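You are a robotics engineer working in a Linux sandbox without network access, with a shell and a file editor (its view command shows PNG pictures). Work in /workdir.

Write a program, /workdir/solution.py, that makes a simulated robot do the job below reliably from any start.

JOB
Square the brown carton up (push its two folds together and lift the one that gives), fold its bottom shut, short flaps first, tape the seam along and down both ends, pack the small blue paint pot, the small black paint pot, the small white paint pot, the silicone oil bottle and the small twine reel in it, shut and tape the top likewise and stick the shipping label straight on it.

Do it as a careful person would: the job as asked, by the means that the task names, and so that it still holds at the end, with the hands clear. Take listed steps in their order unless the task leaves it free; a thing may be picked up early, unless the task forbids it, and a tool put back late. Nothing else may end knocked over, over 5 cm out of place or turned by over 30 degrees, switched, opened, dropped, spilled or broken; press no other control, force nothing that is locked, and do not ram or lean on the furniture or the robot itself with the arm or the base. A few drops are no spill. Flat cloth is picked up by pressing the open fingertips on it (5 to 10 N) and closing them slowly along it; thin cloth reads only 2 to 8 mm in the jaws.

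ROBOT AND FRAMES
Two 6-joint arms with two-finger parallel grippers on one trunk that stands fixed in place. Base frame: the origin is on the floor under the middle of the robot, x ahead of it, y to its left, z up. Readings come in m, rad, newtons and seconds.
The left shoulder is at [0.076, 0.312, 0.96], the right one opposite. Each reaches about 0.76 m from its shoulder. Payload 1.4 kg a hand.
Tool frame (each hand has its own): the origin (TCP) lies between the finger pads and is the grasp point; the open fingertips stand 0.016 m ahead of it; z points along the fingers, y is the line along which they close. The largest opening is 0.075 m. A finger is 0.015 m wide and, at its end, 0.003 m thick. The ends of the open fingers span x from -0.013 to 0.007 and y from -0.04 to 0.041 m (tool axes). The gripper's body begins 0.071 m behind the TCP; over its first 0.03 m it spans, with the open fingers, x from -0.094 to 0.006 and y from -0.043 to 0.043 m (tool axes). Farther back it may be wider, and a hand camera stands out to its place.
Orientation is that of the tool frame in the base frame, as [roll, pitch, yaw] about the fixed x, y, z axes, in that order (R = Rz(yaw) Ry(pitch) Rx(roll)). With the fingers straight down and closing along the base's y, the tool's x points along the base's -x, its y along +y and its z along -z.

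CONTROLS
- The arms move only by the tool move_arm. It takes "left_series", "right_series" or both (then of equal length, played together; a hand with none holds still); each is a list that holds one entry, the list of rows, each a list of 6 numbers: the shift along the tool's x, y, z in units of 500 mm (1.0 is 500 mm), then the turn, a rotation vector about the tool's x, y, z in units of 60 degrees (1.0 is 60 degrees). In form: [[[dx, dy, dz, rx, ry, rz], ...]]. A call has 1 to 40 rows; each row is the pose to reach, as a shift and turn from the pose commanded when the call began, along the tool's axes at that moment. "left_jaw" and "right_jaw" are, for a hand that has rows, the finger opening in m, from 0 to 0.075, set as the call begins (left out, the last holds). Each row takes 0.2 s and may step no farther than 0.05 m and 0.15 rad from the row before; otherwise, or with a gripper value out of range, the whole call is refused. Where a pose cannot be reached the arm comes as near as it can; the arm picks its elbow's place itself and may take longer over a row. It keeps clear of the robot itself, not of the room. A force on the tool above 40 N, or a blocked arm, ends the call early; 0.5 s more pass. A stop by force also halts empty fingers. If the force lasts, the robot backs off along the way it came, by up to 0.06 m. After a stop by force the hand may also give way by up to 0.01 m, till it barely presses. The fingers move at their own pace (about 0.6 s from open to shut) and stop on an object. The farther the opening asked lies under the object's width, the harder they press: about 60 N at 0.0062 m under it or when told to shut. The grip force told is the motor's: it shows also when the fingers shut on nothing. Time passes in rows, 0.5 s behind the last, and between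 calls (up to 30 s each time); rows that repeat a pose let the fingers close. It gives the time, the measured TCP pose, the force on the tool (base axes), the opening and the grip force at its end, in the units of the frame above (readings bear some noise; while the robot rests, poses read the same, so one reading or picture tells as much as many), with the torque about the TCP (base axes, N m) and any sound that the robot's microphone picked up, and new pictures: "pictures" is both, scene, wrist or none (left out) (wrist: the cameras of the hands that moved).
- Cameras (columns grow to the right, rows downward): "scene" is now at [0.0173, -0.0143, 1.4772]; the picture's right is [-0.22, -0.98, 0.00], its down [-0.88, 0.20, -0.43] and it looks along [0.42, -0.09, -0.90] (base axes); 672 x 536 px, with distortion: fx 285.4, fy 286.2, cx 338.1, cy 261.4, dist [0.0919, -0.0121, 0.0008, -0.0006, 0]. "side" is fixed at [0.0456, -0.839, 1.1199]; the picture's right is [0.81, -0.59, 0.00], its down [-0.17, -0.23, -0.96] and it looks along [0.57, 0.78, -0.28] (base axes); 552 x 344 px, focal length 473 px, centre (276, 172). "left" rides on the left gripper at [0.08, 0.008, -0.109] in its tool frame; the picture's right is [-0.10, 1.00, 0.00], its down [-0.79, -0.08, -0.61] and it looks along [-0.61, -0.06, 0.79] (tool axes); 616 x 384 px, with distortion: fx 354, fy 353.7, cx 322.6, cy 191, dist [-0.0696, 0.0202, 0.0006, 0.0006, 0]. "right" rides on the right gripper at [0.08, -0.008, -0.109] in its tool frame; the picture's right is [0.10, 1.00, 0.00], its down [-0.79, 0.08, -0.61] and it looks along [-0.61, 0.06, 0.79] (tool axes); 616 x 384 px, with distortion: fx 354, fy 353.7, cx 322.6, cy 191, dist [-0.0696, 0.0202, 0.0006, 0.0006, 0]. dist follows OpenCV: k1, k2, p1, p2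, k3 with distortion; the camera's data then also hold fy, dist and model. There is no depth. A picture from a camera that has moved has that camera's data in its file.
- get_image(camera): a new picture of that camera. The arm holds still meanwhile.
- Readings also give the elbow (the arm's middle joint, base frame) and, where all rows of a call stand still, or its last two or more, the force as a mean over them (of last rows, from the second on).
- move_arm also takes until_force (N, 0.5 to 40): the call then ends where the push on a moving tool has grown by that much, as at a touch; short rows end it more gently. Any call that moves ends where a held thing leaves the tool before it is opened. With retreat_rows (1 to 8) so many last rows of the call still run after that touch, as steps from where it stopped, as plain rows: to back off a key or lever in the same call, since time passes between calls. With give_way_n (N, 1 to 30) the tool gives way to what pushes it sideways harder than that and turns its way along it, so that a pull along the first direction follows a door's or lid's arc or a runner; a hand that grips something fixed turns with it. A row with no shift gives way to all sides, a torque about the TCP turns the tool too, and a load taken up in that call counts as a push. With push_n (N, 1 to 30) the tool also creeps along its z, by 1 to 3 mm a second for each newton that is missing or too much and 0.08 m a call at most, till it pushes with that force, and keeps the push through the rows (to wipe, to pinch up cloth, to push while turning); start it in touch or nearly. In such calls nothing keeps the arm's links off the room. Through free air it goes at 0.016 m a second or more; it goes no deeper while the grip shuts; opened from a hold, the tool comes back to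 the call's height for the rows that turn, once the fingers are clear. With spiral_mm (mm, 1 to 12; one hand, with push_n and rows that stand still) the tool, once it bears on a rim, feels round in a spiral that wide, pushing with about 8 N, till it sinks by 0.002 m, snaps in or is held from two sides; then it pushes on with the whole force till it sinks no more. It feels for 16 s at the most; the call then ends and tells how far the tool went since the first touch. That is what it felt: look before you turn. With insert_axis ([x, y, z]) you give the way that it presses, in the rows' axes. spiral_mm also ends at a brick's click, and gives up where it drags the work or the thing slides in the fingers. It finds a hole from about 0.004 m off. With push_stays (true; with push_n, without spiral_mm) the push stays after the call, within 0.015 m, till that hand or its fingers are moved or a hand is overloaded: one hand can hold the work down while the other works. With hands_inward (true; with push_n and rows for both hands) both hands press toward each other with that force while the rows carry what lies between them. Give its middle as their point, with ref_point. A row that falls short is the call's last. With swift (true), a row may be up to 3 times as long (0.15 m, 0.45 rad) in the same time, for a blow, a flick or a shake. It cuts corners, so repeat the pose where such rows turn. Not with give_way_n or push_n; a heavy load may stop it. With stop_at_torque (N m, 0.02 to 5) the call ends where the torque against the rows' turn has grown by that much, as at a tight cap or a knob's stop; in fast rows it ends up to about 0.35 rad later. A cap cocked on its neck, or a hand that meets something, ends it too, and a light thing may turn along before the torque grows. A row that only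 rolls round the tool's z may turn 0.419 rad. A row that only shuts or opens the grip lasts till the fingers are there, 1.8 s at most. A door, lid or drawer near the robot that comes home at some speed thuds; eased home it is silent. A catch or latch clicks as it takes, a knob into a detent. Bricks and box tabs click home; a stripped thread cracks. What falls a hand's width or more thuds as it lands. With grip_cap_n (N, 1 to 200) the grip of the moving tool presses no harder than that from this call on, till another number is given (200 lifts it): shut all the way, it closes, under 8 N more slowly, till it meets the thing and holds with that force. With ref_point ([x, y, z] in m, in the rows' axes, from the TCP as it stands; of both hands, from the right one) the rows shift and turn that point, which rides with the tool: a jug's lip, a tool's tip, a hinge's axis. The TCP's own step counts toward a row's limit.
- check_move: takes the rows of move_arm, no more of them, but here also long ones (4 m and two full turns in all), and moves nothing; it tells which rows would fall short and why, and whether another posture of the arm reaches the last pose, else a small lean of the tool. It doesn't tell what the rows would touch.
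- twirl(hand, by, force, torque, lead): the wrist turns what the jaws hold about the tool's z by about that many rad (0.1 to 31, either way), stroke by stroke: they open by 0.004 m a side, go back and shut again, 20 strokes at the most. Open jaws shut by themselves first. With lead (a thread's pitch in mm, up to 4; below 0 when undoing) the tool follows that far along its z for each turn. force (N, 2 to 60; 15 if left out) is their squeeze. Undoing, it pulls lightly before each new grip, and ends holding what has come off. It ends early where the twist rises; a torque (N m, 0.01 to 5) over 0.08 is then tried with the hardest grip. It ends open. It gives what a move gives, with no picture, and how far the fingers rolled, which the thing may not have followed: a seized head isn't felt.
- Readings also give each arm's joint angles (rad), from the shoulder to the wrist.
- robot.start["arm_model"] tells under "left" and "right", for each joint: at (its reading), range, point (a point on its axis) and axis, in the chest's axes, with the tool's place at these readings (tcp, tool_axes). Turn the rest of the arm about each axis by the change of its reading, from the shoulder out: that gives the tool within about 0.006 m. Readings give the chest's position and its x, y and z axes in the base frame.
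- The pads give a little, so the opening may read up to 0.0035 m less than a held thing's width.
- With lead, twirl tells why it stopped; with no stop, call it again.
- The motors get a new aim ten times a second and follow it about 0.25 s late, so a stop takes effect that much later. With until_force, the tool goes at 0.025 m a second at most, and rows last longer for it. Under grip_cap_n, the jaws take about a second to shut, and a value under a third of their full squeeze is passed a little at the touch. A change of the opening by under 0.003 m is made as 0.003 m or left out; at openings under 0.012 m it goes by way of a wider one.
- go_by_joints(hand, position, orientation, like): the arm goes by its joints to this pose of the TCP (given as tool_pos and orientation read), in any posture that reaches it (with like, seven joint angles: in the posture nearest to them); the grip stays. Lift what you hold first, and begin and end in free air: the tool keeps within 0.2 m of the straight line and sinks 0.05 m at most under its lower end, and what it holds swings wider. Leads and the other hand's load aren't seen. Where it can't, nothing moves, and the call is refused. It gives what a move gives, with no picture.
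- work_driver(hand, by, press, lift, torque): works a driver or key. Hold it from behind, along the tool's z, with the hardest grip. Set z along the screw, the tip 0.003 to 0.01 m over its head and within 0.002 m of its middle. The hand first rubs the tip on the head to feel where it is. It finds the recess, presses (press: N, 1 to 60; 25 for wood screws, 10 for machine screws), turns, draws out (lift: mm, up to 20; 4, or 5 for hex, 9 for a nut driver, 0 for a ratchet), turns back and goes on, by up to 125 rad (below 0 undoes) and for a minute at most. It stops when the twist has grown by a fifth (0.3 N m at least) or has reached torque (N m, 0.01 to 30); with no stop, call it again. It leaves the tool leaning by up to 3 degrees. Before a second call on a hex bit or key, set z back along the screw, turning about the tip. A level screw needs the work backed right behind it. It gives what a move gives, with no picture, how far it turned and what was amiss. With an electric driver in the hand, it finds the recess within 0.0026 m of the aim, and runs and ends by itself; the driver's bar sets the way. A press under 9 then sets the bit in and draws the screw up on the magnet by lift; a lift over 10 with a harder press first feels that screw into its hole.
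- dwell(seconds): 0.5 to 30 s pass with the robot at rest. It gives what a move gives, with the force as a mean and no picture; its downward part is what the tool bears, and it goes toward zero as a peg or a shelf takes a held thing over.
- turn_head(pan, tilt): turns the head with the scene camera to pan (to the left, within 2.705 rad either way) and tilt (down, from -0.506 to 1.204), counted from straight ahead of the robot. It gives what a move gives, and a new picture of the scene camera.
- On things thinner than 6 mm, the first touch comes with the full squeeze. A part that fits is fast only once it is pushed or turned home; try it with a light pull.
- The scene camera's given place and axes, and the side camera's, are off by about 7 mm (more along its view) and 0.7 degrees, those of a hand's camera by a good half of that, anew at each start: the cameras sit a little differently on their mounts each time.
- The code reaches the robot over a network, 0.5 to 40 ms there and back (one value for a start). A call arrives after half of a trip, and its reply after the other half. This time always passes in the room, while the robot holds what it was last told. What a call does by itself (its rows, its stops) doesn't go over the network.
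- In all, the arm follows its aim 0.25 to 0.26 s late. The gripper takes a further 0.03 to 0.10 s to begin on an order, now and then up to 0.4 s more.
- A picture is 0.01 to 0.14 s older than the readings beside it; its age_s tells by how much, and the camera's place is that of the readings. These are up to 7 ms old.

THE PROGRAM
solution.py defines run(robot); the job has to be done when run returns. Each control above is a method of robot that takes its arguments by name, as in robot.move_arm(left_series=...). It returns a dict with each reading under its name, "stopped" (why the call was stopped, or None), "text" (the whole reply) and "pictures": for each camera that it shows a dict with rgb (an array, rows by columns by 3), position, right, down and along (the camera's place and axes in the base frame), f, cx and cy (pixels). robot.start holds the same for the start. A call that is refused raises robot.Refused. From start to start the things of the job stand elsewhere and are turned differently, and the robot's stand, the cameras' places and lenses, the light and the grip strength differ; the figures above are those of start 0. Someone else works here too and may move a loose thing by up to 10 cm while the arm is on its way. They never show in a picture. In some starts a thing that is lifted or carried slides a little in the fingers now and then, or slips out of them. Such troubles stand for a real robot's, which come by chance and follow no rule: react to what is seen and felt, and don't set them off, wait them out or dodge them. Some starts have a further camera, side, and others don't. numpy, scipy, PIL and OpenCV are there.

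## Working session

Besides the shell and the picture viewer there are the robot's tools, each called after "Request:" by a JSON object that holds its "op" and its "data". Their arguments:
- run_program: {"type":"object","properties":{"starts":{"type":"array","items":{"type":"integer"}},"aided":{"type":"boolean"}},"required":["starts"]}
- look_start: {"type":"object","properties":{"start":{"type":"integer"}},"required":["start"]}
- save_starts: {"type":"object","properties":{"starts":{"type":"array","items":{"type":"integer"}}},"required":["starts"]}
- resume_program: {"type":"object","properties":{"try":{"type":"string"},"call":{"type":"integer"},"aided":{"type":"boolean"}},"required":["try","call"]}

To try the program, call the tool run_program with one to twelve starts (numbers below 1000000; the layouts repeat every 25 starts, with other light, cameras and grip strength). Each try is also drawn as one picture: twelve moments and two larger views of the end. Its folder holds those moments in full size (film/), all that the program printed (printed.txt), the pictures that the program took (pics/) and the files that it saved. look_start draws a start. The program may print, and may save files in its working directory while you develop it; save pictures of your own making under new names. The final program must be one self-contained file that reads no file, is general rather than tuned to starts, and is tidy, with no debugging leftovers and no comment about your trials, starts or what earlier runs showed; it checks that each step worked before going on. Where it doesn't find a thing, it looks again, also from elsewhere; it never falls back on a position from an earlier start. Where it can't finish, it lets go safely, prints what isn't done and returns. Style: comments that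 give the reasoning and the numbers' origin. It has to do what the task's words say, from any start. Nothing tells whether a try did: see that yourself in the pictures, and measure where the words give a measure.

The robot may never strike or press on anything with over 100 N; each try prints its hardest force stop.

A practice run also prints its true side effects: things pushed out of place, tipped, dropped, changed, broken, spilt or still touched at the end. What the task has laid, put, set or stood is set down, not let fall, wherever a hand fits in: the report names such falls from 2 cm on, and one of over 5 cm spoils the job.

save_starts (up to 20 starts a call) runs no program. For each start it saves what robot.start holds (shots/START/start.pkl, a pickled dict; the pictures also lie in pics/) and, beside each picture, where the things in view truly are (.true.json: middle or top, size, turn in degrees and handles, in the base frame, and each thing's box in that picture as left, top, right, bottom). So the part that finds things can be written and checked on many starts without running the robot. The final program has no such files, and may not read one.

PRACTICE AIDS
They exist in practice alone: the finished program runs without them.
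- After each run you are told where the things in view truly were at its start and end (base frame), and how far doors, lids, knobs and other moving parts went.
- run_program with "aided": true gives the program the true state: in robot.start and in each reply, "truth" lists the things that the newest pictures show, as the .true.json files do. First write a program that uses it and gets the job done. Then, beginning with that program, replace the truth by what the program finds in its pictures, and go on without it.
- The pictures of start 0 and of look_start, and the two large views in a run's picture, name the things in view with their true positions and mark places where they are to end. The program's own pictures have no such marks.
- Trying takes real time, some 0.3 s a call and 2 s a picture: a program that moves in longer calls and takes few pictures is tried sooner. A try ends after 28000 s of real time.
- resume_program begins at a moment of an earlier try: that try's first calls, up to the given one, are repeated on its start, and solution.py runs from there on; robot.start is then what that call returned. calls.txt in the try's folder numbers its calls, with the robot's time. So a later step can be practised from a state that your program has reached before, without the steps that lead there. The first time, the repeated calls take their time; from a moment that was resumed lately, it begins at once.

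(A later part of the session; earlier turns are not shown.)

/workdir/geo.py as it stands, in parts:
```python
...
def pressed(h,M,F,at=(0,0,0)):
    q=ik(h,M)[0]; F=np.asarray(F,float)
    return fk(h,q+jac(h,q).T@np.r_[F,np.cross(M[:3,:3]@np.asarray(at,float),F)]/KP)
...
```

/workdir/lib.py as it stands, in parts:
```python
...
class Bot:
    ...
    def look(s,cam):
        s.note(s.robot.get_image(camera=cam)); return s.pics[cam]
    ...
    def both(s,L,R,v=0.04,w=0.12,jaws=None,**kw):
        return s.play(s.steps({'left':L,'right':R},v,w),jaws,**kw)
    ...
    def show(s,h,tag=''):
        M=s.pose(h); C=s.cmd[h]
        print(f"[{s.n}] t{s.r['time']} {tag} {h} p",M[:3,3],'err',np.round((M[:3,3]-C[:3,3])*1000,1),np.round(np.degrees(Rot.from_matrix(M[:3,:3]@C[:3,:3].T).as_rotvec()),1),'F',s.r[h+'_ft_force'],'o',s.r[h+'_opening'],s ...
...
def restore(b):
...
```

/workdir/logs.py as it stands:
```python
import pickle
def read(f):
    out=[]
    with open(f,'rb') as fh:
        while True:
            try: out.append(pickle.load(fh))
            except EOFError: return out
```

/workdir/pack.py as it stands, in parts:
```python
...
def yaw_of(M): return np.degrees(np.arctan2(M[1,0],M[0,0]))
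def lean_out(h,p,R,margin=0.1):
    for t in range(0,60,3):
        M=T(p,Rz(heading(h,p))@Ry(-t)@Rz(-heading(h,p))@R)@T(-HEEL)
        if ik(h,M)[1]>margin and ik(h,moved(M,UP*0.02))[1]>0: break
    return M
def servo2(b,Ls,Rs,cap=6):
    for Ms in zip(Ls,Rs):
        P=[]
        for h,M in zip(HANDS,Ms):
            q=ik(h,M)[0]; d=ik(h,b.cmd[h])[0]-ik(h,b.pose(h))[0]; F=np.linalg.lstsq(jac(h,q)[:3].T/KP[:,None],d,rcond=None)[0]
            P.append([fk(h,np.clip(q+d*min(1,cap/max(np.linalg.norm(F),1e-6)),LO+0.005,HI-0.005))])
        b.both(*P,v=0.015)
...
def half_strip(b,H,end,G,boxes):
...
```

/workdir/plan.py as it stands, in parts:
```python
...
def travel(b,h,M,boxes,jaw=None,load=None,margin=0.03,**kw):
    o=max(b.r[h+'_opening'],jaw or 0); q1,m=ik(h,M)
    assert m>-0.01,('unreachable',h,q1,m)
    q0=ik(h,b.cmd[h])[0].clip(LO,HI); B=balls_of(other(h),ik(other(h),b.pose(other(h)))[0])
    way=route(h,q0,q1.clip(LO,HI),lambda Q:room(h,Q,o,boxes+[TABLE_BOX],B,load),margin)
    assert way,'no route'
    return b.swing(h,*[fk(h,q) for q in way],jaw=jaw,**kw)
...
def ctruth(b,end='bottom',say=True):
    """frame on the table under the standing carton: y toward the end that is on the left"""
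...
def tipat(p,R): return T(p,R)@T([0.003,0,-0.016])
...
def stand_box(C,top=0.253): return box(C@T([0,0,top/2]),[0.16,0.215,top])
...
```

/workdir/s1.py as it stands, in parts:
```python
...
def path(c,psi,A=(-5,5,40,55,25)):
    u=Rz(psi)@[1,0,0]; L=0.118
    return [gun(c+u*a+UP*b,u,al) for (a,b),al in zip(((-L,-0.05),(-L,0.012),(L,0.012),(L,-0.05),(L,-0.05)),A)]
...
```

```bash
cd /workdir; cat pack.py tape.py turn.py solution.py
```

```text
from turn import *
ITEMS=['small blue paint pot','small black paint pot','small white paint pot','small twine reel','silicone oil bottle']
TALL=dict(zip(ITEMS,(0.06,0.06,0.06,0.052,0.074))); WIDE=dict(zip(ITEMS,(0.044,0.044,0.044,0.044,0.032)))
GUNBOX=box(T([0.43,-0.64,0.77],Rz(23)),[0.33,0.14,0.07])
def items(b,say=True):
    b.truth={}; b.look('scene'); t={n:b.truth[n] for n in ITEMS if n in b.truth}
    if say: print('   ',*[(n.split()[1],*v['centre'],v.get('tilt')) for n,v in t.items()])
    return {n:np.array(v['centre']) for n,v in t.items()}
def upright(psi,tx,ty=0): return Rz(psi)@Rx(ty)@Ry(-tx)@axes([0,0,-1],[1,0,0])
def top_of(c,n,deep=0.004): return np.r_[c[:2],0.746+TALL[n]-deep]
def radius(h,p): return np.hypot(p[0]-0.06,p[1]+0.3*SIDE[h])
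def heading(h,p): return np.degrees(np.arctan2(p[1]+0.3*SIDE[h],p[0]-0.06))
def above(h,M,up):
    for t in range(0,50,3):
        N=moved(M,UP*up); N[:3,:3]=Rz(heading(h,M[:3,3]))@Ry(-t)@Rz(-heading(h,M[:3,3]))@M[:3,:3]
        if ik(h,N)[1]>0.05: return N
    return N
def take(b,h,M,boxes):
    travel(b,h,above(h,M,0.05),boxes,jaw=0.07,margin=0.02); servo(b,h,[above(h,M,0.03)]); b.look(h); servo(b,h,[M,M]); b.grip(h,0,3,grip_cap_n=20); b.show(h); b.look(h); b.line(h,above(h,M,0.09))
LOAD=np.array([[0,0,0.035,0.032]])
def yaw_of(M): return np.degrees(np.arctan2(M[1,0],M[0,0]))
def lean_out(h,p,R,margin=0.1):
    for t in range(0,60,3):
        M=T(p,Rz(heading(h,p))@Ry(-t)@Rz(-heading(h,p))@R)@T(-HEEL)
        if ik(h,M)[1]>margin and ik(h,moved(M,UP*0.02))[1]>0: break
    return M
def servo2(b,Ls,Rs,cap=6):
    for Ms in zip(Ls,Rs):
        P=[]
        for h,M in zip(HANDS,Ms):
            q=ik(h,M)[0]; d=ik(h,b.cmd[h])[0]-ik(h,b.pose(h))[0]; F=np.linalg.lstsq(jac(h,q)[:3].T/KP[:,None],d,rcond=None)[0]
            P.append([fk(h,np.clip(q+d*min(1,cap/max(np.linalg.norm(F),1e-6)),LO+0.005,HI-0.005))])
        b.both(*P,v=0.015)
def twist(b,C,H,goal,by,boxes):
    y0=yaw_of(C); k=int(np.round((y0-by/2+40)/90)); a0=y0-90*k; d,w=(HW,HL) if k%2==0 else (HL,HW); l=w-0.032; c=[C[:2,3]]; U=np.linspace(0,1,2+int(by/12))
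    for u in U[1:]: n=Rz(a0-by*u)[:2,0]; c.append(c[-1]+n*np.clip(n@(goal-c[-1]),-0.008,0.008))
    def at(u,out=0,up=0):
        a=a0-by*u; A=T(np.r_[c[int(round(u*(len(U)-1)))],TABLE+H-0.028+up],Rz(a))
        return tipat(app(A,[-d-0.004-out,l,0]),aim(np.interp(a,[-100,30],[-68,-45]),52,90)),lean_out(R_,app(A,[d+0.011+out,-l,0]),Rz(a)@DOWN)
    P=[at(u) for u in np.linspace(0,1,2+int(by/12))]; print('  twist',round(a0),k,[min(ik(h,p[i])[1] for p in P).round(2) for i,h in enumerate(HANDS)])
    travel(b,R_,at(0,0.025,0.05)[1],boxes+[stand_box(C,H)],jaw=0,margin=0.015); travel(b,L,at(0,0.035)[0],boxes+[stand_box(C,H)],jaw=0,margin=0.015)
    servo2(b,*zip(at(0,0.03),at(0,0.012),*P,P[-1])); b.look('side'); b.show(L); b.show(R_)
    b.both([at(1,0.03)[0],at(1,0.04,0.03)[0]],[at(1,0.02)[1],at(1,0.025,0.06)[1]],v=0.02)

def half_strip(b,H,end,G,boxes):
    h=R_; C=ctruth(b,end); boxes=boxes+[stand_box(C,H)]
    M=T(app(C,[0,0.075,H+0.003]),C[:3,:3]@aim(-68,37))@T(-HEEL)
    travel(b,h,moved(G@GG,UP*0.08),boxes,jaw=0.06)
    travel(b,L,moved(M,UP*0.03),boxes,jaw=0.045,margin=0.015); servo(b,L,[moved(M,UP*0.01),M]); b.line(L,pressed(L,b.pose(L),-UP*8,HEEL),v=0.01); b.show(L)
    gun_pick(b,G,GG,boxes); b.line(h,loaded(h,moved(G@GG,UP*0.12),GG),v=0.02)
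    C=ctruth(b,end); u=C[:3,1]; A=lambda y,z,al,g:gun_at(app(C,[0,y,z]),u,al)@g
    travel(b,h,loaded(h,A(-0.16,H+0.01,0,GG),GG),boxes,load=gun_load(GG),margin=0.02); servo(b,h,[A(-0.16,H+0.01,0,GG)]*2,cap=12); g=true_grip(b,GG); b.look('left')
    servo(b,h,[A(-0.13,H-0.056,0,g)]*2,cap=12); b.look('left'); r=Roll(b,C,g); wall=strip_start(r,H); b.look('left')
    for y in np.arange(wall+0.036,wall+0.065,0.012): r.to(y,r.p[2],90,6,2)
    print(); ctruth(b,end); b.look('left'); b.look('side')
    M=b.pose(L); b.line(L,M,moved(M,[0,0.07,0.015]),v=0.02); b.swing(L,T([0.36,0.25,0.9],aim(-30,45)))
    for y in np.arange(y+0.015,0.04,0.015): r.to(y,r.p[2],90,6,np.interp(y,[-0.05,0.04],[2,15]))
    print(); p=r.p; b.line(h,loaded(h,A(p[1],p[2]+0.03,15,g),g),v=0.015); b.look('side'); b.line(h,loaded(h,A(p[1],p[2]+0.08,10,g),g)); b.look('side'); ctruth(b,end)
from fold import *
GG=gun_grip(15,1,0.02)
GUN_BALLS=np.array([[x,y,0,r] for x,y,r in ((-0.04,0,0.025),(0,0,0.025),(0.04,0,0.025),(0.125,0.028,0.058),(0.17,0,0.035),(0.225,-0.025,0.032))])
def gun_load(g): return np.c_[app(inv(g),GUN_BALLS[:,:3]),GUN_BALLS[:,3]]
def gun_pick(b,G,g,boxes):
    h=R_; travel(b,h,moved(G@g,UP*0.08),boxes,jaw=0.06); b.line(h,G@g,v=0.02); settle(b,h,G@g); b.grip(h,0); b.show(h)
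def tape_path(C,H):
    u=C[:3,1]; at=lambda y,z:app(C,[0,y,z]); r=0.012
    return u,at,r
def roller(b,C,GG,tag=""):
    P=b.pose(R_)@inv(GG); x=inv(C)[:3,:3]@P[:3,0]
    print('  roller',tag,np.round(app(inv(C),app(P,ROLLER))*1000),'al',round(np.degrees(np.arctan2(-x[1],-x[2]))),'F',b.r['right_ft_force'],b.r.get('sound',''))
def true_grip(b,g):
    b.truth.pop('red tape gun',0); b.look('scene'); t=b.truth.get('red tape gun')
    if not t: print('   gun not seen'); return g
    G=b.pose(R_)@inv(g); a=unit(G[:3,:3]@[0.093,0.019,0]); c=unit(np.subtract(t['centre'],t['handles'][0]))
    G2=T(t['handles'][0],Rot.from_rotvec(np.cross(a,c)).as_matrix()@G[:3,:3])
    print('   roller true - thought',np.round((app(G2,ROLLER)-app(G,ROLLER))*1000)); return inv(G2)@b.pose(R_)
def lean_on(b,h,M,n,F,at,weight=0,sink=0.004,**kw):
    """one step toward pose M while the point `at` (tool axes) pushes along n with F newtons"""
    P=b.pose(h); n=unit(n); M=moved(M,n*min(n@(app(P,at)-app(M,at)),sink))
    q=ik(h,M)[0]; qm=ik(h,P)[0]; d=ik(h,b.cmd[h])[0]-qm
    W=np.linalg.solve(jac(h,qm).T,KP*d); now=n@(W[:3]-weight*UP)
    last=getattr(b,'push',{}).get(h)
    if last is not None: d-=jac(h,qm).T@np.r_[last,np.cross(P[:3,:3]@at,last)]/KP
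    push=n*(F-now)+(0 if last is None else n*(n@last)); push=n*np.clip(n@push,0.6*F,F+3)
    d+=jac(h,q).T@np.r_[push,np.cross(M[:3,:3]@at,push)]/KP; b.push={h:push}
    b.line(h,fk(h,np.clip(q+d,LO+0.005,HI-0.005)),v=0.012,**kw); return now
def crops(b): b.look('side')
RR=0.012
def seam(H,drop=0.058,step=0.01,wide=0.012):
    """roller centre (y,z), push direction (y,z), gun lean"""
    out=[]; a=HL+RR; top=H+0.003+RR
    for z in np.arange(H-drop,H-wide,step): out.append((-a,z,0))
    for t in (15,30,45,60,75): out.append((-HL-RR*np.cos(np.radians(t))+wide*max(t-45,0)/45,H+0.003+RR*np.sin(np.radians(t))-wide*max(45-t,0)/45,t))
    for y in np.arange(-HL+wide,0.001,step*1.3): out.append((y,top,90))
    out+=[(-y,z,180-t) for y,z,t in out[::-1] if y<-0.003]
    return [(y,z,t,np.interp(t,[0,90],[0,8]) if t<90 else np.interp(t,[90,180],[42,52]) if t>90 else np.interp(y,[-0.09,0,0.09],[8,20,42])) for y,z,t in out]
def tape_run(b,C,g,path,F,off,tag=''):
    at=app(inv(g),ROLLER); u=C[:3,1]
    for y,z,t,al in path:
        n=u*np.cos(np.radians(t))-UP*np.sin(np.radians(t))
        f=lean_on(b,R_,gun_at(app(C,[0,y,z]+off),u,al)@g,n,F,at,GUN_W,sink=0.02)
        p=app(inv(C),app(b.pose(R_),at))-[0,y,z]
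        print(f'({t:.0f} {f:.1f}',*np.round(p*1000).astype(int),end=') ')
    print(); return p
FRIC=np.array([0.4,1.1,0.7,0.07,0.06,0.07])
def torque(h,q,F,at): 
    return jac(h,q).T@np.r_[F,np.cross(fk(h,q)[:3,:3]@at,F)]
class Lean:
    def __init__(s,b,h,g): s.b=b; s.h=h; s.g=g; s.bias=np.zeros(3); s.off=np.zeros(3); s.q=ik(h,b.pose(h))[0]; s.fr=np.zeros(6)
    def step(s,G,n,F,follow=0.02):
        b,h,g=s.b,s.h,s.g; at=app(inv(g),ROLLER); goal=app(G,ROLLER)
        s.off=s.off-n*(n@s.off)+n*np.clip(n@s.off,-0.03,follow); s.bias-=n*(n@s.bias)
        q=ik(h,moved(G,s.off)@g)[0]; k=np.clip(np.abs(q-s.q)/0.01,0,1); s.fr+=k*(np.sign(q-s.q)*FRIC-s.fr); s.q=q
        tau=torque(h,q,n*F+s.bias,at)+torque(h,q,UP*GUN_W,app(inv(g),GUN_COM))+s.fr
        b.line(h,fk(h,np.clip(q+tau/KP,LO+0.005,HI-0.005)),v=0.012)
        e=app(b.pose(h),at)-goal-s.off; s.off+=n*(n@e); s.bias=np.clip(s.bias-80*(e-n*(n@e)),-5,5); return e
def tape_run(ln,C,path,F):
    u=C[:3,1]; b=ln.b
    for y,z,t,al in path:
        n=u*np.cos(np.radians(t))-UP*np.sin(np.radians(t))
        ln.step(gun_at(app(C,[0,y,z]),u,al),n,F); p=app(inv(C),app(b.pose(R_)@inv(ln.g),ROLLER))-[0,y,z]
        print(f'({t:.0f} {-n@(b.force(R_)+UP*GUN_W):.1f}',*np.round(p*1000).astype(int),end=') ')
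    print()
class Roll:
    """roller in the seam's plane: (y,z) in the carton's frame"""
    def __init__(s,b,C,g): s.b=b; s.C=C; s.g=g; s.at=app(inv(g),ROLLER); s.bias=np.zeros(3); s.q=ik(R_,b.pose(R_))[0]; s.fr=np.zeros(6); s.p=s.where()
    def where(s): return app(inv(s.C),app(s.b.pose(R_),s.at))
    def step(s,t,ds,F,al):
        b=s.b; c,k=np.cos(np.radians(t)),np.sin(np.radians(t)); n=np.array([0,c,-k]); along=np.array([0,k,c]); R=s.C[:3,:3]
        goal=s.p*[0,1,1]+along*ds; s.bias-=n*(n@s.bias)
        q=ik(R_,gun_at(app(s.C,goal),R[:,1],al)@s.g)[0]; s.fr+=np.clip(np.abs(q-s.q)/0.008,0,1)*(np.sign(q-s.q)*FRIC-s.fr); s.q=q
        tau=torque(R_,q,R@(n*F+s.bias),s.at)+torque(R_,q,UP*GUN_W,app(inv(s.g),GUN_COM))+s.fr
        b.line(R_,fk(R_,np.clip(q+tau/KP,LO+0.005,HI-0.005)),v=0.008)
        s.p=s.where(); e=s.p-goal; s.bias=np.clip(s.bias-150*(e-n*(n@e)),-6,6)
        print(f'({t:.0f} {-(R@n)@(b.force(R_)+UP*GUN_W):.1f}',*np.round(s.p*1000).astype(int),end=') ')
    def corner(s,t0,F0,F1,al):
        n=np.array([0,np.cos(np.radians(t0)),-np.sin(np.radians(t0))]); base=n@s.p; t=0
        for i in range(22):
            s.step(t0+max(t-10,0),0.004,np.interp(t,[0,90],[F0,F1]),al); d=n@s.p-base; base=min(base,n@s.p)
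            if d>RR+0.002: print(); return
            t=np.degrees(np.arccos(1-np.clip(d-0.001,0,RR)/RR))
        raise RuntimeError('corner')
def under(b,C,H,g):
    QR=iks(R_,[gun_at(app(C,[0,y,z]),C[:3,1],al)@g for y,z,al in ((0.08,H+0.015,42),(0.118,H+0.01,50),(0.118,H-0.06,50),(0.135,H-0.06,25))])[0]
    B,rb=body(R_,QR,0.022,gun_load(g)); B=B.reshape(-1,3); rb=np.tile(rb,4); res=[]
    for y,hd,t,r in itertools.product((-0.07,-0.04,-0.01),range(-55,1,11),(60,70,80),(-90,-45,45,90,112)):
        M=tipat(app(C,[-0.055,y,H+0.004]),aim(hd,t,r)); q,m=ik(L,M)
        if m<0.05 or ik(L,pressed(L,M,-UP*10))[1]<0.02: continue
        A,ra=body(L,q,0); k=(cdist(A[0],B)-ra[:,None]-rb).min(); c=distance(app(M,DENSE[DENSE[:,2]<-0.03]),[stand_box(C,H)]).min()
        res.append((min(k,0.05)+min(c,0.005)*3+min(m,0.2)/20,k,c,y,hd,t,r,M))
    best=max(res,key=lambda x:x[0]); print('  under',np.round(best[1:7],3)); return best[-1]
def strip_start(r,H):
    for i in range(2): r.step(0,0,4,0)
    while r.p[2]<H-0.02: r.step(0,0.01,4,0)
    wall=r.p[1]
    while r.p[2]<H+0.011 and r.p[1]<wall+0.01: r.step(0,0.005,2.5,0)
    r.bias[1:]=0; print()
    r.step(90,wall+0.014-r.p[1],3,1); r.step(90,0.003,6,2); return wall
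class Roll:
    """roller in the seam's plane: (y,z) in the carton's frame"""
    def __init__(s,b,C,g): s.b=b; s.C=C; s.g=g; s.at=app(inv(g),ROLLER); s.bias=np.zeros(3); s.q=ik(R_,b.pose(R_))[0]; s.fr=np.zeros(6); s.p=s.where()
    def where(s): return app(inv(s.C),app(s.b.pose(R_),s.at))
    def to(s,y,z,t,F,al):
        b=s.b; n=np.array([0,np.cos(np.radians(t)),-np.sin(np.radians(t))]); R=s.C[:3,:3]
        goal=np.array([0,y,z]); s.bias-=0.4*n*(n@s.bias)
        q=ik(R_,gun_at(app(s.C,goal),R[:,1],al)@s.g)[0]; s.fr+=np.clip(np.abs(q-s.q)/0.008,0,1)*(np.sign(q-s.q)*FRIC*0.8-s.fr); s.q=q
        tau=torque(R_,q,R@(n*F+s.bias),s.at)+torque(R_,q,UP*GUN_W,app(inv(s.g),GUN_COM))+s.fr
        b.line(R_,fk(R_,np.clip(q+tau/KP,LO+0.005,HI-0.005)),v=0.008)
        s.p=s.where(); e=s.p-goal; s.bias=np.clip(s.bias-80*(e-n*(n@e)),-3,3)
        print(f'({t:.0f} {-(R@n)@(b.force(R_)+UP*GUN_W):.1f}',*np.round(s.p*1000).astype(int),end=') ')
        if np.abs(e).max()>0.04: raise RuntimeError('roller lost')
def strip_start(r,H):
    z=H-0.056; top=H+0.003+RR
    for i in range(3): r.to(min(r.p[1],-0.09),z,0,4,0)
    wall=r.p[1]
    for z in np.arange(z+0.01,H-0.01,0.01): r.to(wall,z,0,4,0); wall=(wall+r.p[1])/2
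    print()
    for z in np.arange(H-0.006,top+0.012,0.004):
        r.to(wall,z,0,2.5,0)
        if r.p[2]>top-0.004: break
    for y,t,F in ((0.010,45,2.5),(0.016,60,2.5),(0.021,80,3),(0.026,90,5)): r.to(wall+y,top,t,F,1)
    print(); return wall
def strip_end(r,H,al,F=3):
    top=r.p[2]; y=r.p[1]
    while r.p[2]>top-0.005 and y<0.14: y+=0.004; r.to(y,top,90,5,al)
    y=r.p[1]+0.003; print(); r.to(y,top-0.012,120,3,al); r.to(y,top-0.018,160,2,al); wall=y
    for z in np.arange(top-0.022,H-0.06,-0.008): r.to(max(r.p[1],wall-0.03),z,180,F,al)
    print()
from tape import *
def tips(F,h,R0,pitch,out=0):
    s=-SIDE[h]
    return [B@T([0,s*(HL+0.004+out),0],Ry(pitch*u)@R0)@T([0.003,0,-0.016]) for B,u in F]
def state(b):
    b.truth={}; b.look('scene'); t=b.truth
    print('   ',{n.split()[2][0]+n.split()[3][0]:tuple(np.round(v['pivot'],3).tolist()) for n,v in t.items() if 'pivot' in v and 'flap' in n and n.split()[2] in('front','back')})
def flip(b,F,boxes,items,force=7,groups=None):
    P={}; O={}
    for h,opts,pitch in ((R_,[(Ry(p)@aim(g,90,r)) for g in (25,32,40) for p in range(0,40,6) for r in (90,)],70),(L,[(Ry(p)@aim(-g,90,r)) for g in (30,45,60,70) for p in range(0,50,10) for r in (-150,-120,-90,-60,-30,0)],50)):
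        def sc(R):
            Ms=tips(F,h,R,pitch)+tips(F,h,R,pitch,0.035)[::len(F)-1]; q,m=iks(h,Ms); D=dense(0); D=D[D[:,2]<-0.01][::4]
            card=min(distance(app(M,D),[box(B,[0.3,2*HL,0.3])]).min() for M,(B,a) in zip(Ms,F))
            return min(m.min(),0.2)+10*min(room(h,q,0,[TABLE_BOX]+items).min(),0.025)+10*min(card,0.012)
        i=max(range(len(opts)),key=lambda i:sc(opts[i])); v=opts[i]; P[h]=tips(F,h,v,pitch); O[h]=tips(F,h,v,pitch,0.035); print('  ',h,i,round(sc(v),2),iks(h,P[h])[1].min().round(2))
    for h in HANDS: travel(b,h,O[h][0],boxes+items,jaw=0,margin=0.02); settle(b,h,O[h][0])
    b.both([P[L][0]],[P[R_][0]],v=0.012)
    pr=lambda h,i:pressed(h,P[h][i],F[i][0][:3,1]*SIDE[h]*force+UP*0.6,[0,0,0.016])
    b.both([pr(L,0)],[pr(R_,0)],v=0.012); b.show(L); b.show(R_); b.look('side')
    for I in groups or [(i,) for i in range(1,len(F))]:
        b.both([pr(L,i) for i in I],[pr(R_,i) for i in I],v=0.015,w=0.08); state(b); b.look('side')
    b.both([P[L][-1],O[L][-1]],[P[R_][-1],O[R_][-1]],v=0.015); b.both([moved(O[L][-1],UP*0.03)],[moved(O[R_][-1],UP*0.03)]); state(b); b.look('side')
import sys; sys.path.insert(0,'/workdir')
from pack import *
def run(robot):
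    sys.stdout=open('out.txt','w',buffering=1)
    b=Bot(robot); restore(b); H=0.101; end='top'; h=R_
    C=T([0.466,-0.253,0.74],Rz(6)); boxes=[ITEMS15[1],box(T([0.43,-0.568,0.77],Rz(20)),[0.33,0.14,0.07])]; goal=np.array([0.48,-0.225])
    twist(b,C,H,goal,112,boxes); C=ctruth(b,end)
    twist(b,C,H,np.array([0.46,-0.225]),(yaw_of(C)-5)%180,boxes); C=ctruth(b,end); b.look('side')
    half_strip(b,H,end,T([0.347,-0.615,0.769],Rz(23)),boxes[:1])
```

```bash
cd /workdir; cat fold.py e_stand.py m2.sh crop.py o.sh dry.py vis.py; cat runs/021*/solution.py runs/024*/solution.py
```

```text
from lib import *
from plan import *
L,R_='left','right'
FL=0.078
def on(C,H,side,a,R,at,r,s=0,gap=0.002): return T(app(hinge(C,H,side,a),[gap,s,r]),R)@T(-np.array(at))
def press_edge(C,H,side,a,R,toe,along,d=0.018,s=0):
    """the finger's side bears on the flap's edge d from the toe, till the flap lies along it and the toe takes over"""
    toe=np.array(toe); Hn=hinge(C,H,side,a); v=Hn[:3,:3].T@R@unit(along)*d
    if v[0]<0: return on(C,H,side,a,R,toe+unit(along)*d,FL,s,0)
    v0=hinge(C,H,side,0)[:3,:3].T@R@unit(along)*d
    return on(C,H,side,a,R,toe,FL-np.hypot(v0[0],v0[2]),s-v0[1],0)
def clear(b,h,Ms,o,obst,tag=''):
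    Q=np.array([ik(h,M)[0] for M in Ms]); D=dense(o); D=D[D[:,2]<-0.008]
    c=np.array([distance(app(M,D),obst).min() for M in Ms])
    g=other(h); A,ra=body(g,ik(g,b.pose(g))[0],b.r[g+'_opening']); B,rb=body(h,Q,o)
    k=min((cdist(A[0],x)-ra[:,None]-rb).min() for x in B)
    print(f'   {tag}: joints {min(ik(h,M)[1] for M in Ms):.2f} card {c.min()*1000:.0f}@{c.argmin()} other {k*1000:.0f}'); return Ms
def crease_poses(C,H,side,fwd,x,lean0=35,r=0.056):
    k=SIDES[side][0][1]; toe=np.array([-0.003,-k*0.0405,0.016]); along=np.array([0,-k*0.34,-1])
    R=lambda lean:C[:3,:3]@Rx(k*lean)@aim(0,fwd)
    s=-k*x
    A=[press_edge(C,H,side,a,R(lean0),toe,along,FL-r,s) for a in range(0,57,8)]
    B=[on(C,H,side,a,R(np.interp(a,[56,110],[lean0,0])),toe,r,s,0) for a in range(64,129,8)]
    return A+B,[T(app(C,[x,k*(HL-0.003),H-0.036]),R(0))@T([0.003,0,-0.016])]
def crease(b,h,H,end,side,fwd=10,x=-0.02,goal=None):
    C=ctruth(b,end); A,B=crease_poses(C,H,side,fwd,x); longs=plates(C,H,dict(near=0,far=0))[-4:]
    travel(b,h,moved(A[0],UP*0.04),[stand_box(C,H+FL)],jaw=0.075,margin=0.015)
    clear(b,h,A,0.075,longs,side); clear(b,h,B,0.01,longs,side)
    servo(b,h,[moved(A[0],UP*0.012)]+A[:8],cap=9); ctruth(b,end); b.look('side')
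    servo(b,h,A[8:],cap=12); ctruth(b,end); b.look('side')
    for u in (0.25,0.5,0.75,1): servo(b,h,[blend(A[-1],B[0],u)],cap=12,jaw=0.075-0.068*u); ctruth(b,end)
    if goal is not None:
        b.grip(h,0.0,grip_cap_n=15); C=ctruth(b,end); g=inv(C)@b.pose(h); servo(b,h,[blend(C,goal,u)@g for u in (0.3,0.6,1,1)],cap=6); ctruth(b,end); b.grip(h,0.0,grip_cap_n=200)
    b.show(h); b.look('side')
    b.line(h,b.pose(h),jaw=0.03,hold=1)
    M=b.pose(h); b.line(h,moved(M,UP*0.02),jaw=0.06,v=0.01); b.line(h,moved(M,UP*0.14),v=0.02); ctruth(b,end); b.look('side')
TIPS=np.array([[x,y,0.016] for x in (-0.012,0.006) for y in (-0.003,0.003)])
BASE=np.array([[x,y,-0.04] for x in (-0.058,0.006) for y in (-0.018,0.018)])
def profile(C,H,side,R):
    """seen along the hinge: the finger's edge that faces the flap (toe, direction, angle from upright)"""
    N=hinge(C,H,side,0)[:3,:3].T@R; E=(BASE-TIPS)@N.T; ang=np.degrees(np.arctan2(-E[:,0],E[:,2])); i=ang.argmax()
    return TIPS[i],(BASE-TIPS)[i]/np.hypot(E[i,0],E[i,2]),ang[i]
def long_poses(C,H,side,R,s,top=104,r=0.056):
    toe,e,ang=profile(C,H,side,R); d=FL-r; out=[]
    for a in list(range(0,top,8))+[top]:
        if a<ang: out.append(on(C,H,side,a,R,toe+e*d,FL,s+(hinge(C,H,side,0)[:3,:3].T@R@e*d)[1],0))
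        else: out.append(on(C,H,side,a,R,toe,r,s,0))
    return out
def long_search(h,C,H,side,ang,n=4):
    res=[]; obst=plates(C,H,ang)[1:]; obst=[o for o in plates(C,H,ang)]
    for hd,t,r in itertools.product(range(-150,151,15),range(10,81,10),range(-120,121,30)):
        R=aim(hd,t,r); a=profile(C,H,side,R)[2]
        if not 50<a<75: continue
        Ms=long_poses(C,H,side,R,0); m=min(ik(h,M)[1] for M in (moved(Ms[0],UP*0.03),Ms[-1]))
        if m<0.1: continue
        c=min(distance(app(M,DENSE[DENSE[:,2]<-0.02]),obst).min() for M in Ms[::3]+Ms[-1:])
        res.append((min(m,0.3)+20*min(c,0.02)-abs(a-62)/100,hd,t,r,round(a),round(m,2),round(c*1000)))
    res.sort(key=lambda x:-x[0]); return [tuple(float(v) for v in x[1:]) for x in res[:n]]
def fold_long(b,h,H,end,side,R,s=0,top=104):
    C=ctruth(b,end); A=long_poses(C,H,side,C[:3,:3]@R,s,top)
    travel(b,h,moved(A[0],UP*0.035),[stand_box(C,H+FL)],jaw=0,margin=0.015)
    clear(b,h,A,0,plates(C,H,{}),side)
    servo(b,h,[moved(A[0],UP*0.012)]+A[:8],cap=10); ctruth(b,end); b.look('side')
    servo(b,h,A[8:]+A[-1:],cap=18); ctruth(b,end); b.look('side')
    b.line(h,A[-1],A[8],moved(A[5],UP*0.06),v=0.02)
def hold_poses(C,H,y,R): return [(T(app(C,[0,y,H+0.002+0.054*np.cos(np.radians(a))]),C[:3,:3]@R)@T(-HEEL),2*(HW-0.054*np.sin(np.radians(a)))-0.003) for a in (45,55,65,75,85,91)]
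def capture(b,H,end,y=0.05,R=aim(-90,45)):
    C=ctruth(b,end); P=hold_poses(C,H,y,R)
    travel(b,L,moved(P[0][0],UP*0.05),[stand_box(C,H+0.06)],jaw=0.075,margin=0.015)
    clear(b,L,[p[0] for p in P],0.06,plates(C,H,{}),'hold'); servo(b,L,[moved(P[0][0],UP*0.02)]); b.look('left')
    for M,o in P: servo(b,L,[M],cap=14,jaw=min(o,0.075))
    ctruth(b,end); b.look('side'); b.show(L)
def hold_right(b,H,end):
    C=ctruth(b,end); R0=C[:3,:3]@aim(-40,17,-120); R1=C[:3,:3]@aim(35,18,-55)
    A=long_poses(C,H,'right',R0,0.035,88); A+=[on(C,H,'right',a,blend(T(R=R0),T(R=R1),u)[:3,:3],[0,0,0.016],0.056,0.035,0) for a,u in ((92,0.5),(96,1))]
    travel(b,R_,moved(A[0],UP*0.03),[stand_box(C,H+FL)],jaw=0,margin=0.015)
    clear(b,R_,A,0,plates(C,H,dict(near=0,far=0))[-4:],'hold right')
    servo(b,R_,[moved(A[0],UP*0.012)]+A[:8],cap=9); ctruth(b,end); b.look('side')
    servo(b,R_,A[8:],cap=12); ctruth(b,end); b.look('side')

def fold_far(b,H,end):
    C=ctruth(b,end); R0=C[:3,:3]@aim(-10,38,-90); R1=C[:3,:3]@aim(-10,20,-90)
    A=long_poses(C,H,'far',R0,0,56); toe=profile(C,H,'far',R0)[0]; A+=[on(C,H,'far',a,blend(T(R=R0),T(R=R1),(a-56)/36)[:3,:3],toe,0.05,0,0) for a in (65,74,83,92,92)]
    travel(b,R_,moved(A[0],UP*0.035),[stand_box(C,H+FL)],jaw=0,margin=0.015)
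    servo(b,R_,[moved(A[0],UP*0.012)]+A[:8],cap=10); ctruth(b,end)
    servo(b,R_,A[8:],cap=18); ctruth(b,end); b.look('side')
    b.line(R_,A[-1],A[8],moved(A[5],UP*0.06),v=0.02)
import sys; sys.path.insert(0,'/workdir')
from lib import *
from plan import *
from s7 import lying,standing,tumble
def pose(e,yaw,a,tilt,roll=90,L=0.232):
    # e: pivot edge (far lower edge when lying)
    p=np.array([*e,TABLE])+Rz(yaw)@Ry(a)@[-L,0,0.157]
    return T(p,aim(yaw,tilt,roll))
if __name__=='__main__':
  for roll in (90,-90):
    for x0,y0,x1 in ((0.62,-0.18,0.37),(0.58,-0.3,0.40),(0.58,-0.18,0.33)):
        print(roll,[round(float(ik('right',pose((x,y0),yaw,a,t,roll))[1]),2) for x,yaw,a,t in ((x0,0,0,68),(x0,0,20,68),(x1+0.03,5,50,38),(x1,10,66,24),(x1,10,90,24))])
def run(robot):
    sys.stdout=open('out.txt','w',buffering=1)
    b=Bot(robot); restore(b); h='right'
    W=ITEMS15+[solid(lying(0.494,-0.178,-1,-1))]
    P=pose((0.621,-0.185),-1,0,70)
    travel(b,h,moved(P,[-0.06,0,0.008]),W,jaw=0.06); b.line(h,P); b.look('side'); b.grip(h,0,3); b.show(h); carton(b); b.look('side')
    for x,yaw,a,t in ((0.6,0,20,68),(0.45,5,45,42),(0.37,10,66,24)):
        b.line(h,pose((x,-0.19),yaw,a,t),v=0.03); b.show(h); carton(b); b.look('side')
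    b.grip(h,0.03); carton(b); b.look('side')
    b.line(h,*[pose((0.37,-0.19),10,a,24) for a in (78,90)],v=0.02); carton(b); b.look('side')
    b.line(h,b.cmd[h]@T([0,0,-0.06]),jaw=0.06); carton(b); b.look('side')
#!/bin/bash
# out.txt + last n side crops + last picture of a wrist camera
cd /workdir; R=$(ls -d runs/* | tail -1); cat $R/out.txt; python3 crop.py ${1:-4} 150 40 420 320 0.9 ${1:-4}; python3 - <<EE
import cv2,glob,numpy as np
a=cv2.imread('v/m.png'); F=sorted(glob.glob('$R/pics/*${2:-left}.png'))
if F: b=cv2.imread(F[-1]); b=cv2.resize(b,(int(616*a.shape[0]/384),a.shape[0])); cv2.imwrite('v/m.png',np.hstack([a,b]))
EE
import cv2,glob,sys,numpy as np
# crop.py n x0 y0 x1 y1 scale [cols] [cam]
R=sorted(glob.glob('runs/*'))[-1]; n,x0,y0,x1,y1=map(int,sys.argv[1:6]); s=float(sys.argv[6]); cols=int(sys.argv[7]) if len(sys.argv)>7 else n
F=sorted(glob.glob(R+'/pics/*%s.png'%(sys.argv[8] if len(sys.argv)>8 else 'side')))[-n:]
I=[cv2.resize(cv2.imread(f)[y0:y1,x0:x1],None,fx=s,fy=s,interpolation=cv2.INTER_CUBIC) for f in F]
while len(I)%cols: I.append(I[0]*0)
cv2.imwrite('v/m.png',np.vstack([np.hstack(I[i:i+cols]) for i in range(0,len(I),cols)]))
print(open(R+'/calls.txt').read().split('\n')[-2][:30])
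#!/bin/bash
# o.sh [lines] [cam cols scale]
cd /workdir; R=$(ls -d runs/* | tail -1); echo $R; cat $R/out.txt | sed 's/[a-z]*f=-\?0.[0-9]* //g; s/  */ /g' | cut -c1-190 | head -${1:-30}; grep -A6 Traceback $R/printed.txt | tail -5
[ -n "$2" ] && python3 mont.py v/m.png ${3:-4} ${4:-0.7} $R/pics/*$2.png
true
"""dry run of solution.py with ideal kinematics and a still carton: catches unreachable poses and bugs"""
import sys,glob,pickle,logs,numpy as np,builtins
import lib,plan
from kin import *
run,tm=sys.argv[1],float(sys.argv[2]); c=[float(x) for x in sys.argv[3].split(',')]
e=[e for e in logs.read(f'runs/{run}/log.pkl') if e['r']['time']<=tm][-1]
class Fake:
    class Refused(Exception): pass
    def __init__(s): s.r=dict(e['r']); s.r.pop('truth',0); s.start=s.r; s.cmd={h:e['cmd'][h] for h in SIDE}
    def move_arm(s,**a):
        s.r={k:v for k,v in s.r.items() if ' hand' not in k}; s.r['stopped']=None
        for h in SIDE:
            if h+'_series' in a:
                Ms=[s.cmd[h]@T(np.array(r[:3])*0.5,Rot.from_rotvec(np.array(r[3:])*np.pi/3).as_matrix()) for r in a[h+'_series'][0]]
                qm=[ik(h,M) for M in Ms]; m=min(x[1] for x in qm)
                if m<0: print('!! UNREACH',h,round(m,2),min(qm,key=lambda x:x[1])[0].round(2),'line',[f.lineno for f in __import__('traceback').extract_stack() if f.filename=='solution.py'],file=sys.stderr)
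                s.cmd[h]=M=Ms[-1]; s.r[h+'_tool_pos']=list(M[:3,3]); s.r[h+'_orientation']=list(Rot.from_matrix(M[:3,:3]).as_euler('xyz'))
                if h+'_jaw' in a: s.r[h+'_opening']=a[h+'_jaw']
        return s.r
    def get_image(s,camera): return dict(s.r,pictures={camera:{}})
    def turn_head(s,**a): return dict(s.r,pictures={"scene":{}})
    def dwell(s,seconds): return s.r
Cs=[T([c[i],c[i+1],0.74],Rz(c[i+2])) for i in range(0,len(c),3)]
plan.ctruth=lambda b,*a,**k: Cs.pop(0) if len(Cs)>1 else Cs[0]
import os; os.makedirs('/tmp/dry',exist_ok=True); src=open('solution.py').read(); os.chdir('/tmp/dry')
ns={}; exec(compile(src,'solution.py','exec'),ns); ns['run'](Fake()); print('dry ok',file=sys.stderr)
import numpy as np, cv2, json
from kin import *
def load(f):
    d=json.load(open(f.replace('.png','.json'))); d['rgb']=cv2.imread(f)[:,:,::-1].copy(); return d
def cam_pose(c):
    R=np.c_[c['right'],c['down'],c['along']]; U,_,V=np.linalg.svd(R); return T(c['position'],U@V)
def project(c,P,M=None):
    q=app(inv(cam_pose(c) if M is None else M),P); z=np.maximum(q[...,2],1e-4); x=q[...,0]/z; y=q[...,1]/z
    k1,k2,p1,p2,_=c.get('dist',[0]*5); r=np.minimum(x*x+y*y,4); k=1+k1*r+k2*r*r
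    return np.stack([c['cx']+c['f']*(x*k+2*p1*x*y+p2*(r+2*x*x)),c['cy']+c.get('fy',c['f'])*(y*k+p1*(r+2*y*y)+2*p2*x*y)],-1)
def ray(c,uv,M=None):
    K=np.array([[c['f'],0,c['cx']],[0,c.get('fy',c['f']),c['cy']],[0,0,1]])
    uv=np.asarray(uv,float); n=cv2.undistortPoints(uv.reshape(-1,1,2),K,np.array(c.get('dist',[0.]*5),float)).reshape(uv.shape)
    return np.concatenate([n,np.ones(n.shape[:-1]+(1,))],-1)@(cam_pose(c) if M is None else M)[:3,:3].T
def on_plane(c,uv,z,M=None):
    d=ray(c,uv,M); p=(cam_pose(c) if M is None else M)[:3,3]; return p+d*((z-p[2])/d[...,2:3])
def rectify(c,F,xr,yr,res,M=None):
    """picture of the plane z=0 of frame F: rows run along -x, columns along -y"""
    X,Y=np.meshgrid(np.arange(xr[1],xr[0],-res),np.arange(yr[1],yr[0],-res),indexing='ij')
    uv=project(c,app(F,np.stack([X,Y,0*X],-1)),M).astype(np.float32)
    return cv2.remap(c['rgb'],uv[...,0],uv[...,1],cv2.INTER_CUBIC)
def grid(im,xr,yr,res,step=0.02):
    im=im[:,:,::-1].copy(); o=im.copy()
    for x in np.arange(np.ceil(xr[0]/step)*step,xr[1],step):
        r=int(round((xr[1]-x)/res)); cv2.line(o,(0,r),(im.shape[1],r),(255,255,255),1); cv2.putText(im,'%d'%round(x*1000),(0,r-2),0,0.35,(255,0,0),1)
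    for y in np.arange(np.ceil(yr[0]/step)*step,yr[1],step):
        r=int(round((yr[1]-y)/res)); cv2.line(o,(r,0),(r,im.shape[0]),(255,255,255),1); cv2.putText(im,'%d'%round(y*1000),(r+1,10),0,0.35,(255,0,0),1)
    return cv2.addWeighted(im,0.75,o,0.25,0)
import sys; sys.path.insert(0,'/workdir')
from lib import *
from geo import *
def run(robot):
    sys.stdout=open('out.txt','w',buffering=1)
    b=Bot(robot); restore(b)
    K=T([0.475,-0.122,0.74],Rz(0))
    def tip(p,R): return K@T(p,R)@T([0.003,0,-0.016])
    RL=lambda t:aim(-75,t,-90)
    RR=lambda t:aim(62,t,90)
    at=[0,0,0.016]
    b.play({'left':b.jpath('left',tip([0,0.12,0.12],RL(20))),'right':b.jpath('right',tip([0,-0.3,0.14],RR(35)))},{'left':0,'right':0.008})
    b.line('left',tip([0,0.12,-0.002],RL(20)),tip([0,0.03,-0.002],RL(20)),v=0.02)
    b.line('left',tip([0,0.05,0.05],RL(30)))
    b.look('scene'); c=b.truth['brown carton']; K=T([*c['centre'][:2],0.74],Rz(c['yaw']+90)); carton(b,None)
    b.both([tip([0,0.116,0.04],RL(42)),tip([0,0.116,-0.002],RL(42))],[tip([0,-0.277,0.04],RR(45)),tip([0,-0.277,-0.001],RR(45))],v=0.02)
    def rep(tag):
        P={h:app(inv(K)@b.pose(h),[-0.003,0,0.016]) for h in HANDS}
        print(tag,P['left']*1000,P['right']*1000,b.r['left_ft_force'],b.r['right_ft_force'],b.r['right_opening']); carton(b)
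    rep('down')
    ML=tip([0,0.104,0.004],RL(42))
    def wall(a,R):
        c,s=np.cos(np.radians(a)),np.sin(np.radians(a))
        return [0,-0.105-R*c,R*s+0.004]
    for F,a,R,t in ((4,0,0.15,45),(12,0,0.15,45),(12,12,0.15,45),(6,20,0.15,45),(3,40,0.147,45),(1,65,0.14,40),(1,90,0.13,35),(1,105,0.12,35)):
        r=b.both([pressed('left',ML,[0,-F,-3],at)],[pressed('right',tip(wall(a,R),RR(t)),[0,F,1 if a else -2],at)],v=0.012,w=0.05); rep(str((F,a)))
    b.look('side')
    b.line('left',tip([0,0.13,0.05],RL(40)),tip([0,0.17,0.17],RL(30)),v=0.02);carton(b)
    for a,R,t in ((115,0.11,30),(130,0.10,25),(145,0.095,20),(130,0.10,25),(110,0.11,30),(90,0.12,35),(70,0.12,35),(50,0.12,35)):
        b.line('right',tip(wall(a,R),RR(t)),v=0.015);rep(str(a))
        if a==145: b.look('side')
    b.look('side')
import sys; sys.path.insert(0,'/workdir')
from lib import *
from geo import *
def run(robot):
    sys.stdout=open('out.txt','w',buffering=1)
    b=Bot(robot); restore(b)
    K=T([0.484,-0.156,0.74],Rz(-1))
    def tip(p,R): return K@T(p,R)@T([0.003,0,-0.016])
    RL=lambda t:aim(-75,t,-90)
    RR=lambda t:aim(55,t,90)
    def wall(a,R):
        c,s=np.cos(np.radians(a)),np.sin(np.radians(a))
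        return [0,-0.105-R*c,R*s+0.004]
    def go(a,R,t):
        b.line('right',tip(wall(a,R),RR(t)),v=0.012); print(a,app(inv(K)@b.pose('right'),[-0.003,0,0.016])*1000,b.r['right_ft_force'],end=''); carton(b)
    b.line('left',tip([-0.03,0.25,0.22],RL(35)))
    for m in (135,150,162):
        for a in (120,m): go(a,0.11,35)
        robot.dwell(seconds=1)
        for a in (m-15,115,100,85,65,45): go(a,0.11,40)
        lw=[v['now'] for n,v in b.truth.items() if n.endswith('left wall')][0]
        c=b.truth['brown carton']; K=T([*c['centre'][:2],0.74],Rz(c['yaw']+90))
        if lw<75:
            b.line('left',tip([0,0.125,0.10],RL(30)),tip([0,0.125,-0.002],RL(35)))
            for a in (70,90,108): go(a,0.13-0.0003*(a-70),40)
            b.line('left',tip([0,0.16,0.10],RL(35)),tip([-0.03,0.25,0.22],RL(35)),v=0.02)
        else:
            for a in (90,108): go(a,0.13-0.0003*(a-70),40)
```

```bash
cd /workdir; cat >> pack.py <<'E'

def wring(b,C,H,goal,by,boxes,F=5,s=0.015,l=0.008):
    y0=yaw_of(C); k=int(np.round((y0-by/2+45)/90)); a0=y0-90*k; d=HW if k%2==0 else HL; c0=C[:2,3]
    n=Rz(a0)[:2,0]; c1=c0+n*(n@(goal-c0)); U=np.linspace(0,1,2+int(by/10))
    def at(c,a,out=0,up=0,F=0):
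        A=T(np.r_[c,TABLE+H-0.03+up],Rz(a)); n=A[:3,0]
        return (pressed(L,tipat(app(A,[-d-0.004-out,s+l,0]),aim(np.interp(a,[-100,30],[-68,-50]),52,90)),n*F,[0,0,0.016]),
                pressed(R_,lean_out(R_,app(A,[d+0.006+out,s-l,0]),Rz(a)@DOWN),-n*F,HEEL))
    P=[at(c0,a0,F=F),at(c1,a0,F=F)]+[at(c1+(goal-c1)*u,a0-by*u,F=F) for u in U[1:]]
    print('  wring',round(a0),k,[min(ik(h,p[i])[1] for p in P).round(2) for i,h in enumerate(HANDS)])
    travel(b,R_,at(c0,a0,0.028,0.05)[1],boxes+[stand_box(C,H)],jaw=0,margin=0.015); travel(b,L,at(c0,a0,0.035)[0],boxes+[stand_box(C,H)],jaw=0,margin=0.015)
    servo2(b,*zip(at(c0,a0,0.028),at(c0,a0,0.015)))
    b.both([P[0][0]],[P[0][1]],v=0.012); b.look('side'); b.show(L); b.show(R_)
    b.both(*zip(*P[1:]),v=0.015); b.look('side'); b.show(L); b.show(R_); a=a0-by
    b.both(*zip(at(goal,a,0.0),at(goal,a,0.025),at(goal,a,0.03,0.06)),v=0.02)
E
cat > solution.py <<'E'
import sys; sys.path.insert(0,'/workdir')
from pack import *
def run(robot):
    sys.stdout=open('out.txt','w',buffering=1)
    b=Bot(robot); restore(b); H=0.101; end='top'; h=R_
    C=T([0.466,-0.253,0.74],Rz(6)); boxes=[ITEMS15[1],box(T([0.43,-0.568,0.77],Rz(20)),[0.33,0.14,0.07])]; goal=np.array([0.48,-0.225])
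    wring(b,C,H,goal,105,boxes); C=ctruth(b,end)
    wring(b,C,H,np.array([0.465,-0.225]),(yaw_of(C)-5)%180,boxes); C=ctruth(b,end); b.look('side')
    half_strip(b,H,end,T([0.347,-0.615,0.769],Rz(23)),boxes[:1])
E
tail -3 runs/059*/calls.txt | cut -c1-100; python3 - <<'E'
import logs,glob
L=logs.read(glob.glob('runs/059*/log.pkl')[0]); print(L[-1]['r']['time'])
E
ls runs | tail -8
```

```text
834 808.6 s get_image
835 809.8 s move_arm
836 809.8 s get_image
809.8
058_start15
059_start15
060_start15
061_start15
062_start15
063_start15
064_start15
065_start15
```

Request:
{"op": "resume_program", "data": {"try": "059_start15", "call": 820, "aided": true}}

```text
start 15: the program ran to its end; ended at 891 s after 77 calls; force stops 0; side effects: pk gun is still touched; picture: runs/066_start15/film.png
truly, at the start (base frame, m): brown carton middle [0.475, -0.122, 0.742], turned -90.0 degrees; small blue paint pot middle [0.383, 0.095, 0.776], turned 95.0 degrees; brown carton inside top [0.43, -0.122, 0.821], turned -90.0 degrees; small black paint pot middle [0.366, 0.171, 0.776], turned 103.0 degrees; small white paint pot middle [0.349, 0.247, 0.776], turned 111.0 degrees; silicone oil bottle middle [0.454, 0.144, 0.783], turned 103.0 degrees; small twine reel middle [0.434, 0.232, 0.772], turned -77.0 degrees; shipping label middle [0.589, 0.14, 0.815], turned -90.0 degrees; brown carton left bottom flap middle [0.389, -0.094, 0.748], turned to 0.0 degrees (shut 90.0, open 0.0); brown carton front bottom flap middle [0.385, -0.122, 0.742], turned to 0.0 degrees (shut 90.0, open 0.0); brown carton left wall middle [0.475, -0.094, 0.748], turned to 2.0 degrees (shut 90.0, open 0.0); brown carton back bottom flap middle [0.385, -0.277, 0.751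], turned to 0.0 degrees (shut 90.0, open 0.0); brown carton right bottom flap middle [0.389, -0.305, 0.744], turned to -0.0 degrees (shut 90.0, open 0.0); brown carton back wall middle [0.475, -0.277, 0.751], turned to 178.0 degrees (shut 90.0, open 0.0); brown carton right wall middle [0.475, -0.305, 0.744], turned to 2.0 degrees (shut 90.0, open 0.0); brown carton left top flap middle [0.561, -0.094, 0.748], turned to 0.0 degrees (shut 90.0, open 0.0)
truly, at the end (base frame, m): brown carton middle [0.368, -0.237, 0.792], turned 98.0 degrees; shipping label middle [0.589, 0.14, 0.815], turned -90.0 degrees; red tape gun middle [0.445, -0.211, 1.078], turned -75.0 degrees; order board middle [0.407, 0.18, 0.743], turned 102.0 degrees; label feeder middle [0.615, 0.14, 0.777], turned -90.0 degrees; brown carton back top flap middle [0.485, -0.214, 0.843], turned to 90.1 degrees (shut 90.0, open 0.0); brown carton right top flap middle [0.438, -0.155, 0.839], turned to 89.8 degrees (shut 90.0, open 0.0); brown carton front top flap middle [0.407, -0.231, 0.843], turned to 90.0 degrees (shut 90.0, open 0.0); brown carton left top flap middle [0.454, -0.29, 0.831], turned to 102.3 degrees (shut 90.0, open 0.0); yellow towel middle [0.685, 0.336, 0.762], its own corners [[0.629, 0.38, 0.741], [0.591, 0.296, 0.768], [0.617, 0.269, 0.741], [0.825, 0.274, 0.743]], 28% lying open; brown carton right wall middle [0.431, -0.117, 0.792], turned to 87.5 degrees (shut 90.0, open 0.0); brown carton back wall middle [0.524, -0.208, 0.792], turned to 92.5 degrees (shut 90.0, open 0.0); brown carton left wall middle [0.461, -0.328, 0.792], turned to 87.5 degrees (shut 90.0, open 0.0)
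truly, parts that move: brown carton left bottom flap turns from 90 (shut) to 0 (open) degrees: 0 at the start, 0 to 89.7 on the way, 89.7 at the end; brown carton front bottom flap turns from 90 (shut) to 0 (open) degrees: 0 at the start, 0 to 89.9 on the way, 89.9 at the end; brown carton left wall turns from 90 (shut) to 0 (open) degrees: 2 at the start, 2 to 87.5 on the way, 87.5 at the end; brown carton back bottom flap turns from 90 (shut) to 0 (open) degrees: 0 at the start, 0 to 90 on the way, 90 at the end; brown carton right bottom flap turns from 90 (shut) to 0 (open) degrees: -0 at the start, -0 to -0 on the way, -0 at the end; brown carton back wall turns from 90 (shut) to 0 (open) degrees: 178 at the start, 92.5 to 178 on the way, 92.5 at the end; brown carton right wall turns from 90 (shut) to 0 (open) degrees: 2 at the start, 2 to 87.5 on the way, 87.5 at the end; brown carton left top flap turns from 90 (shut) to 0 (open) degrees: 0 at the start, 0 to 102.5 on the way, 102.3 at the end
```

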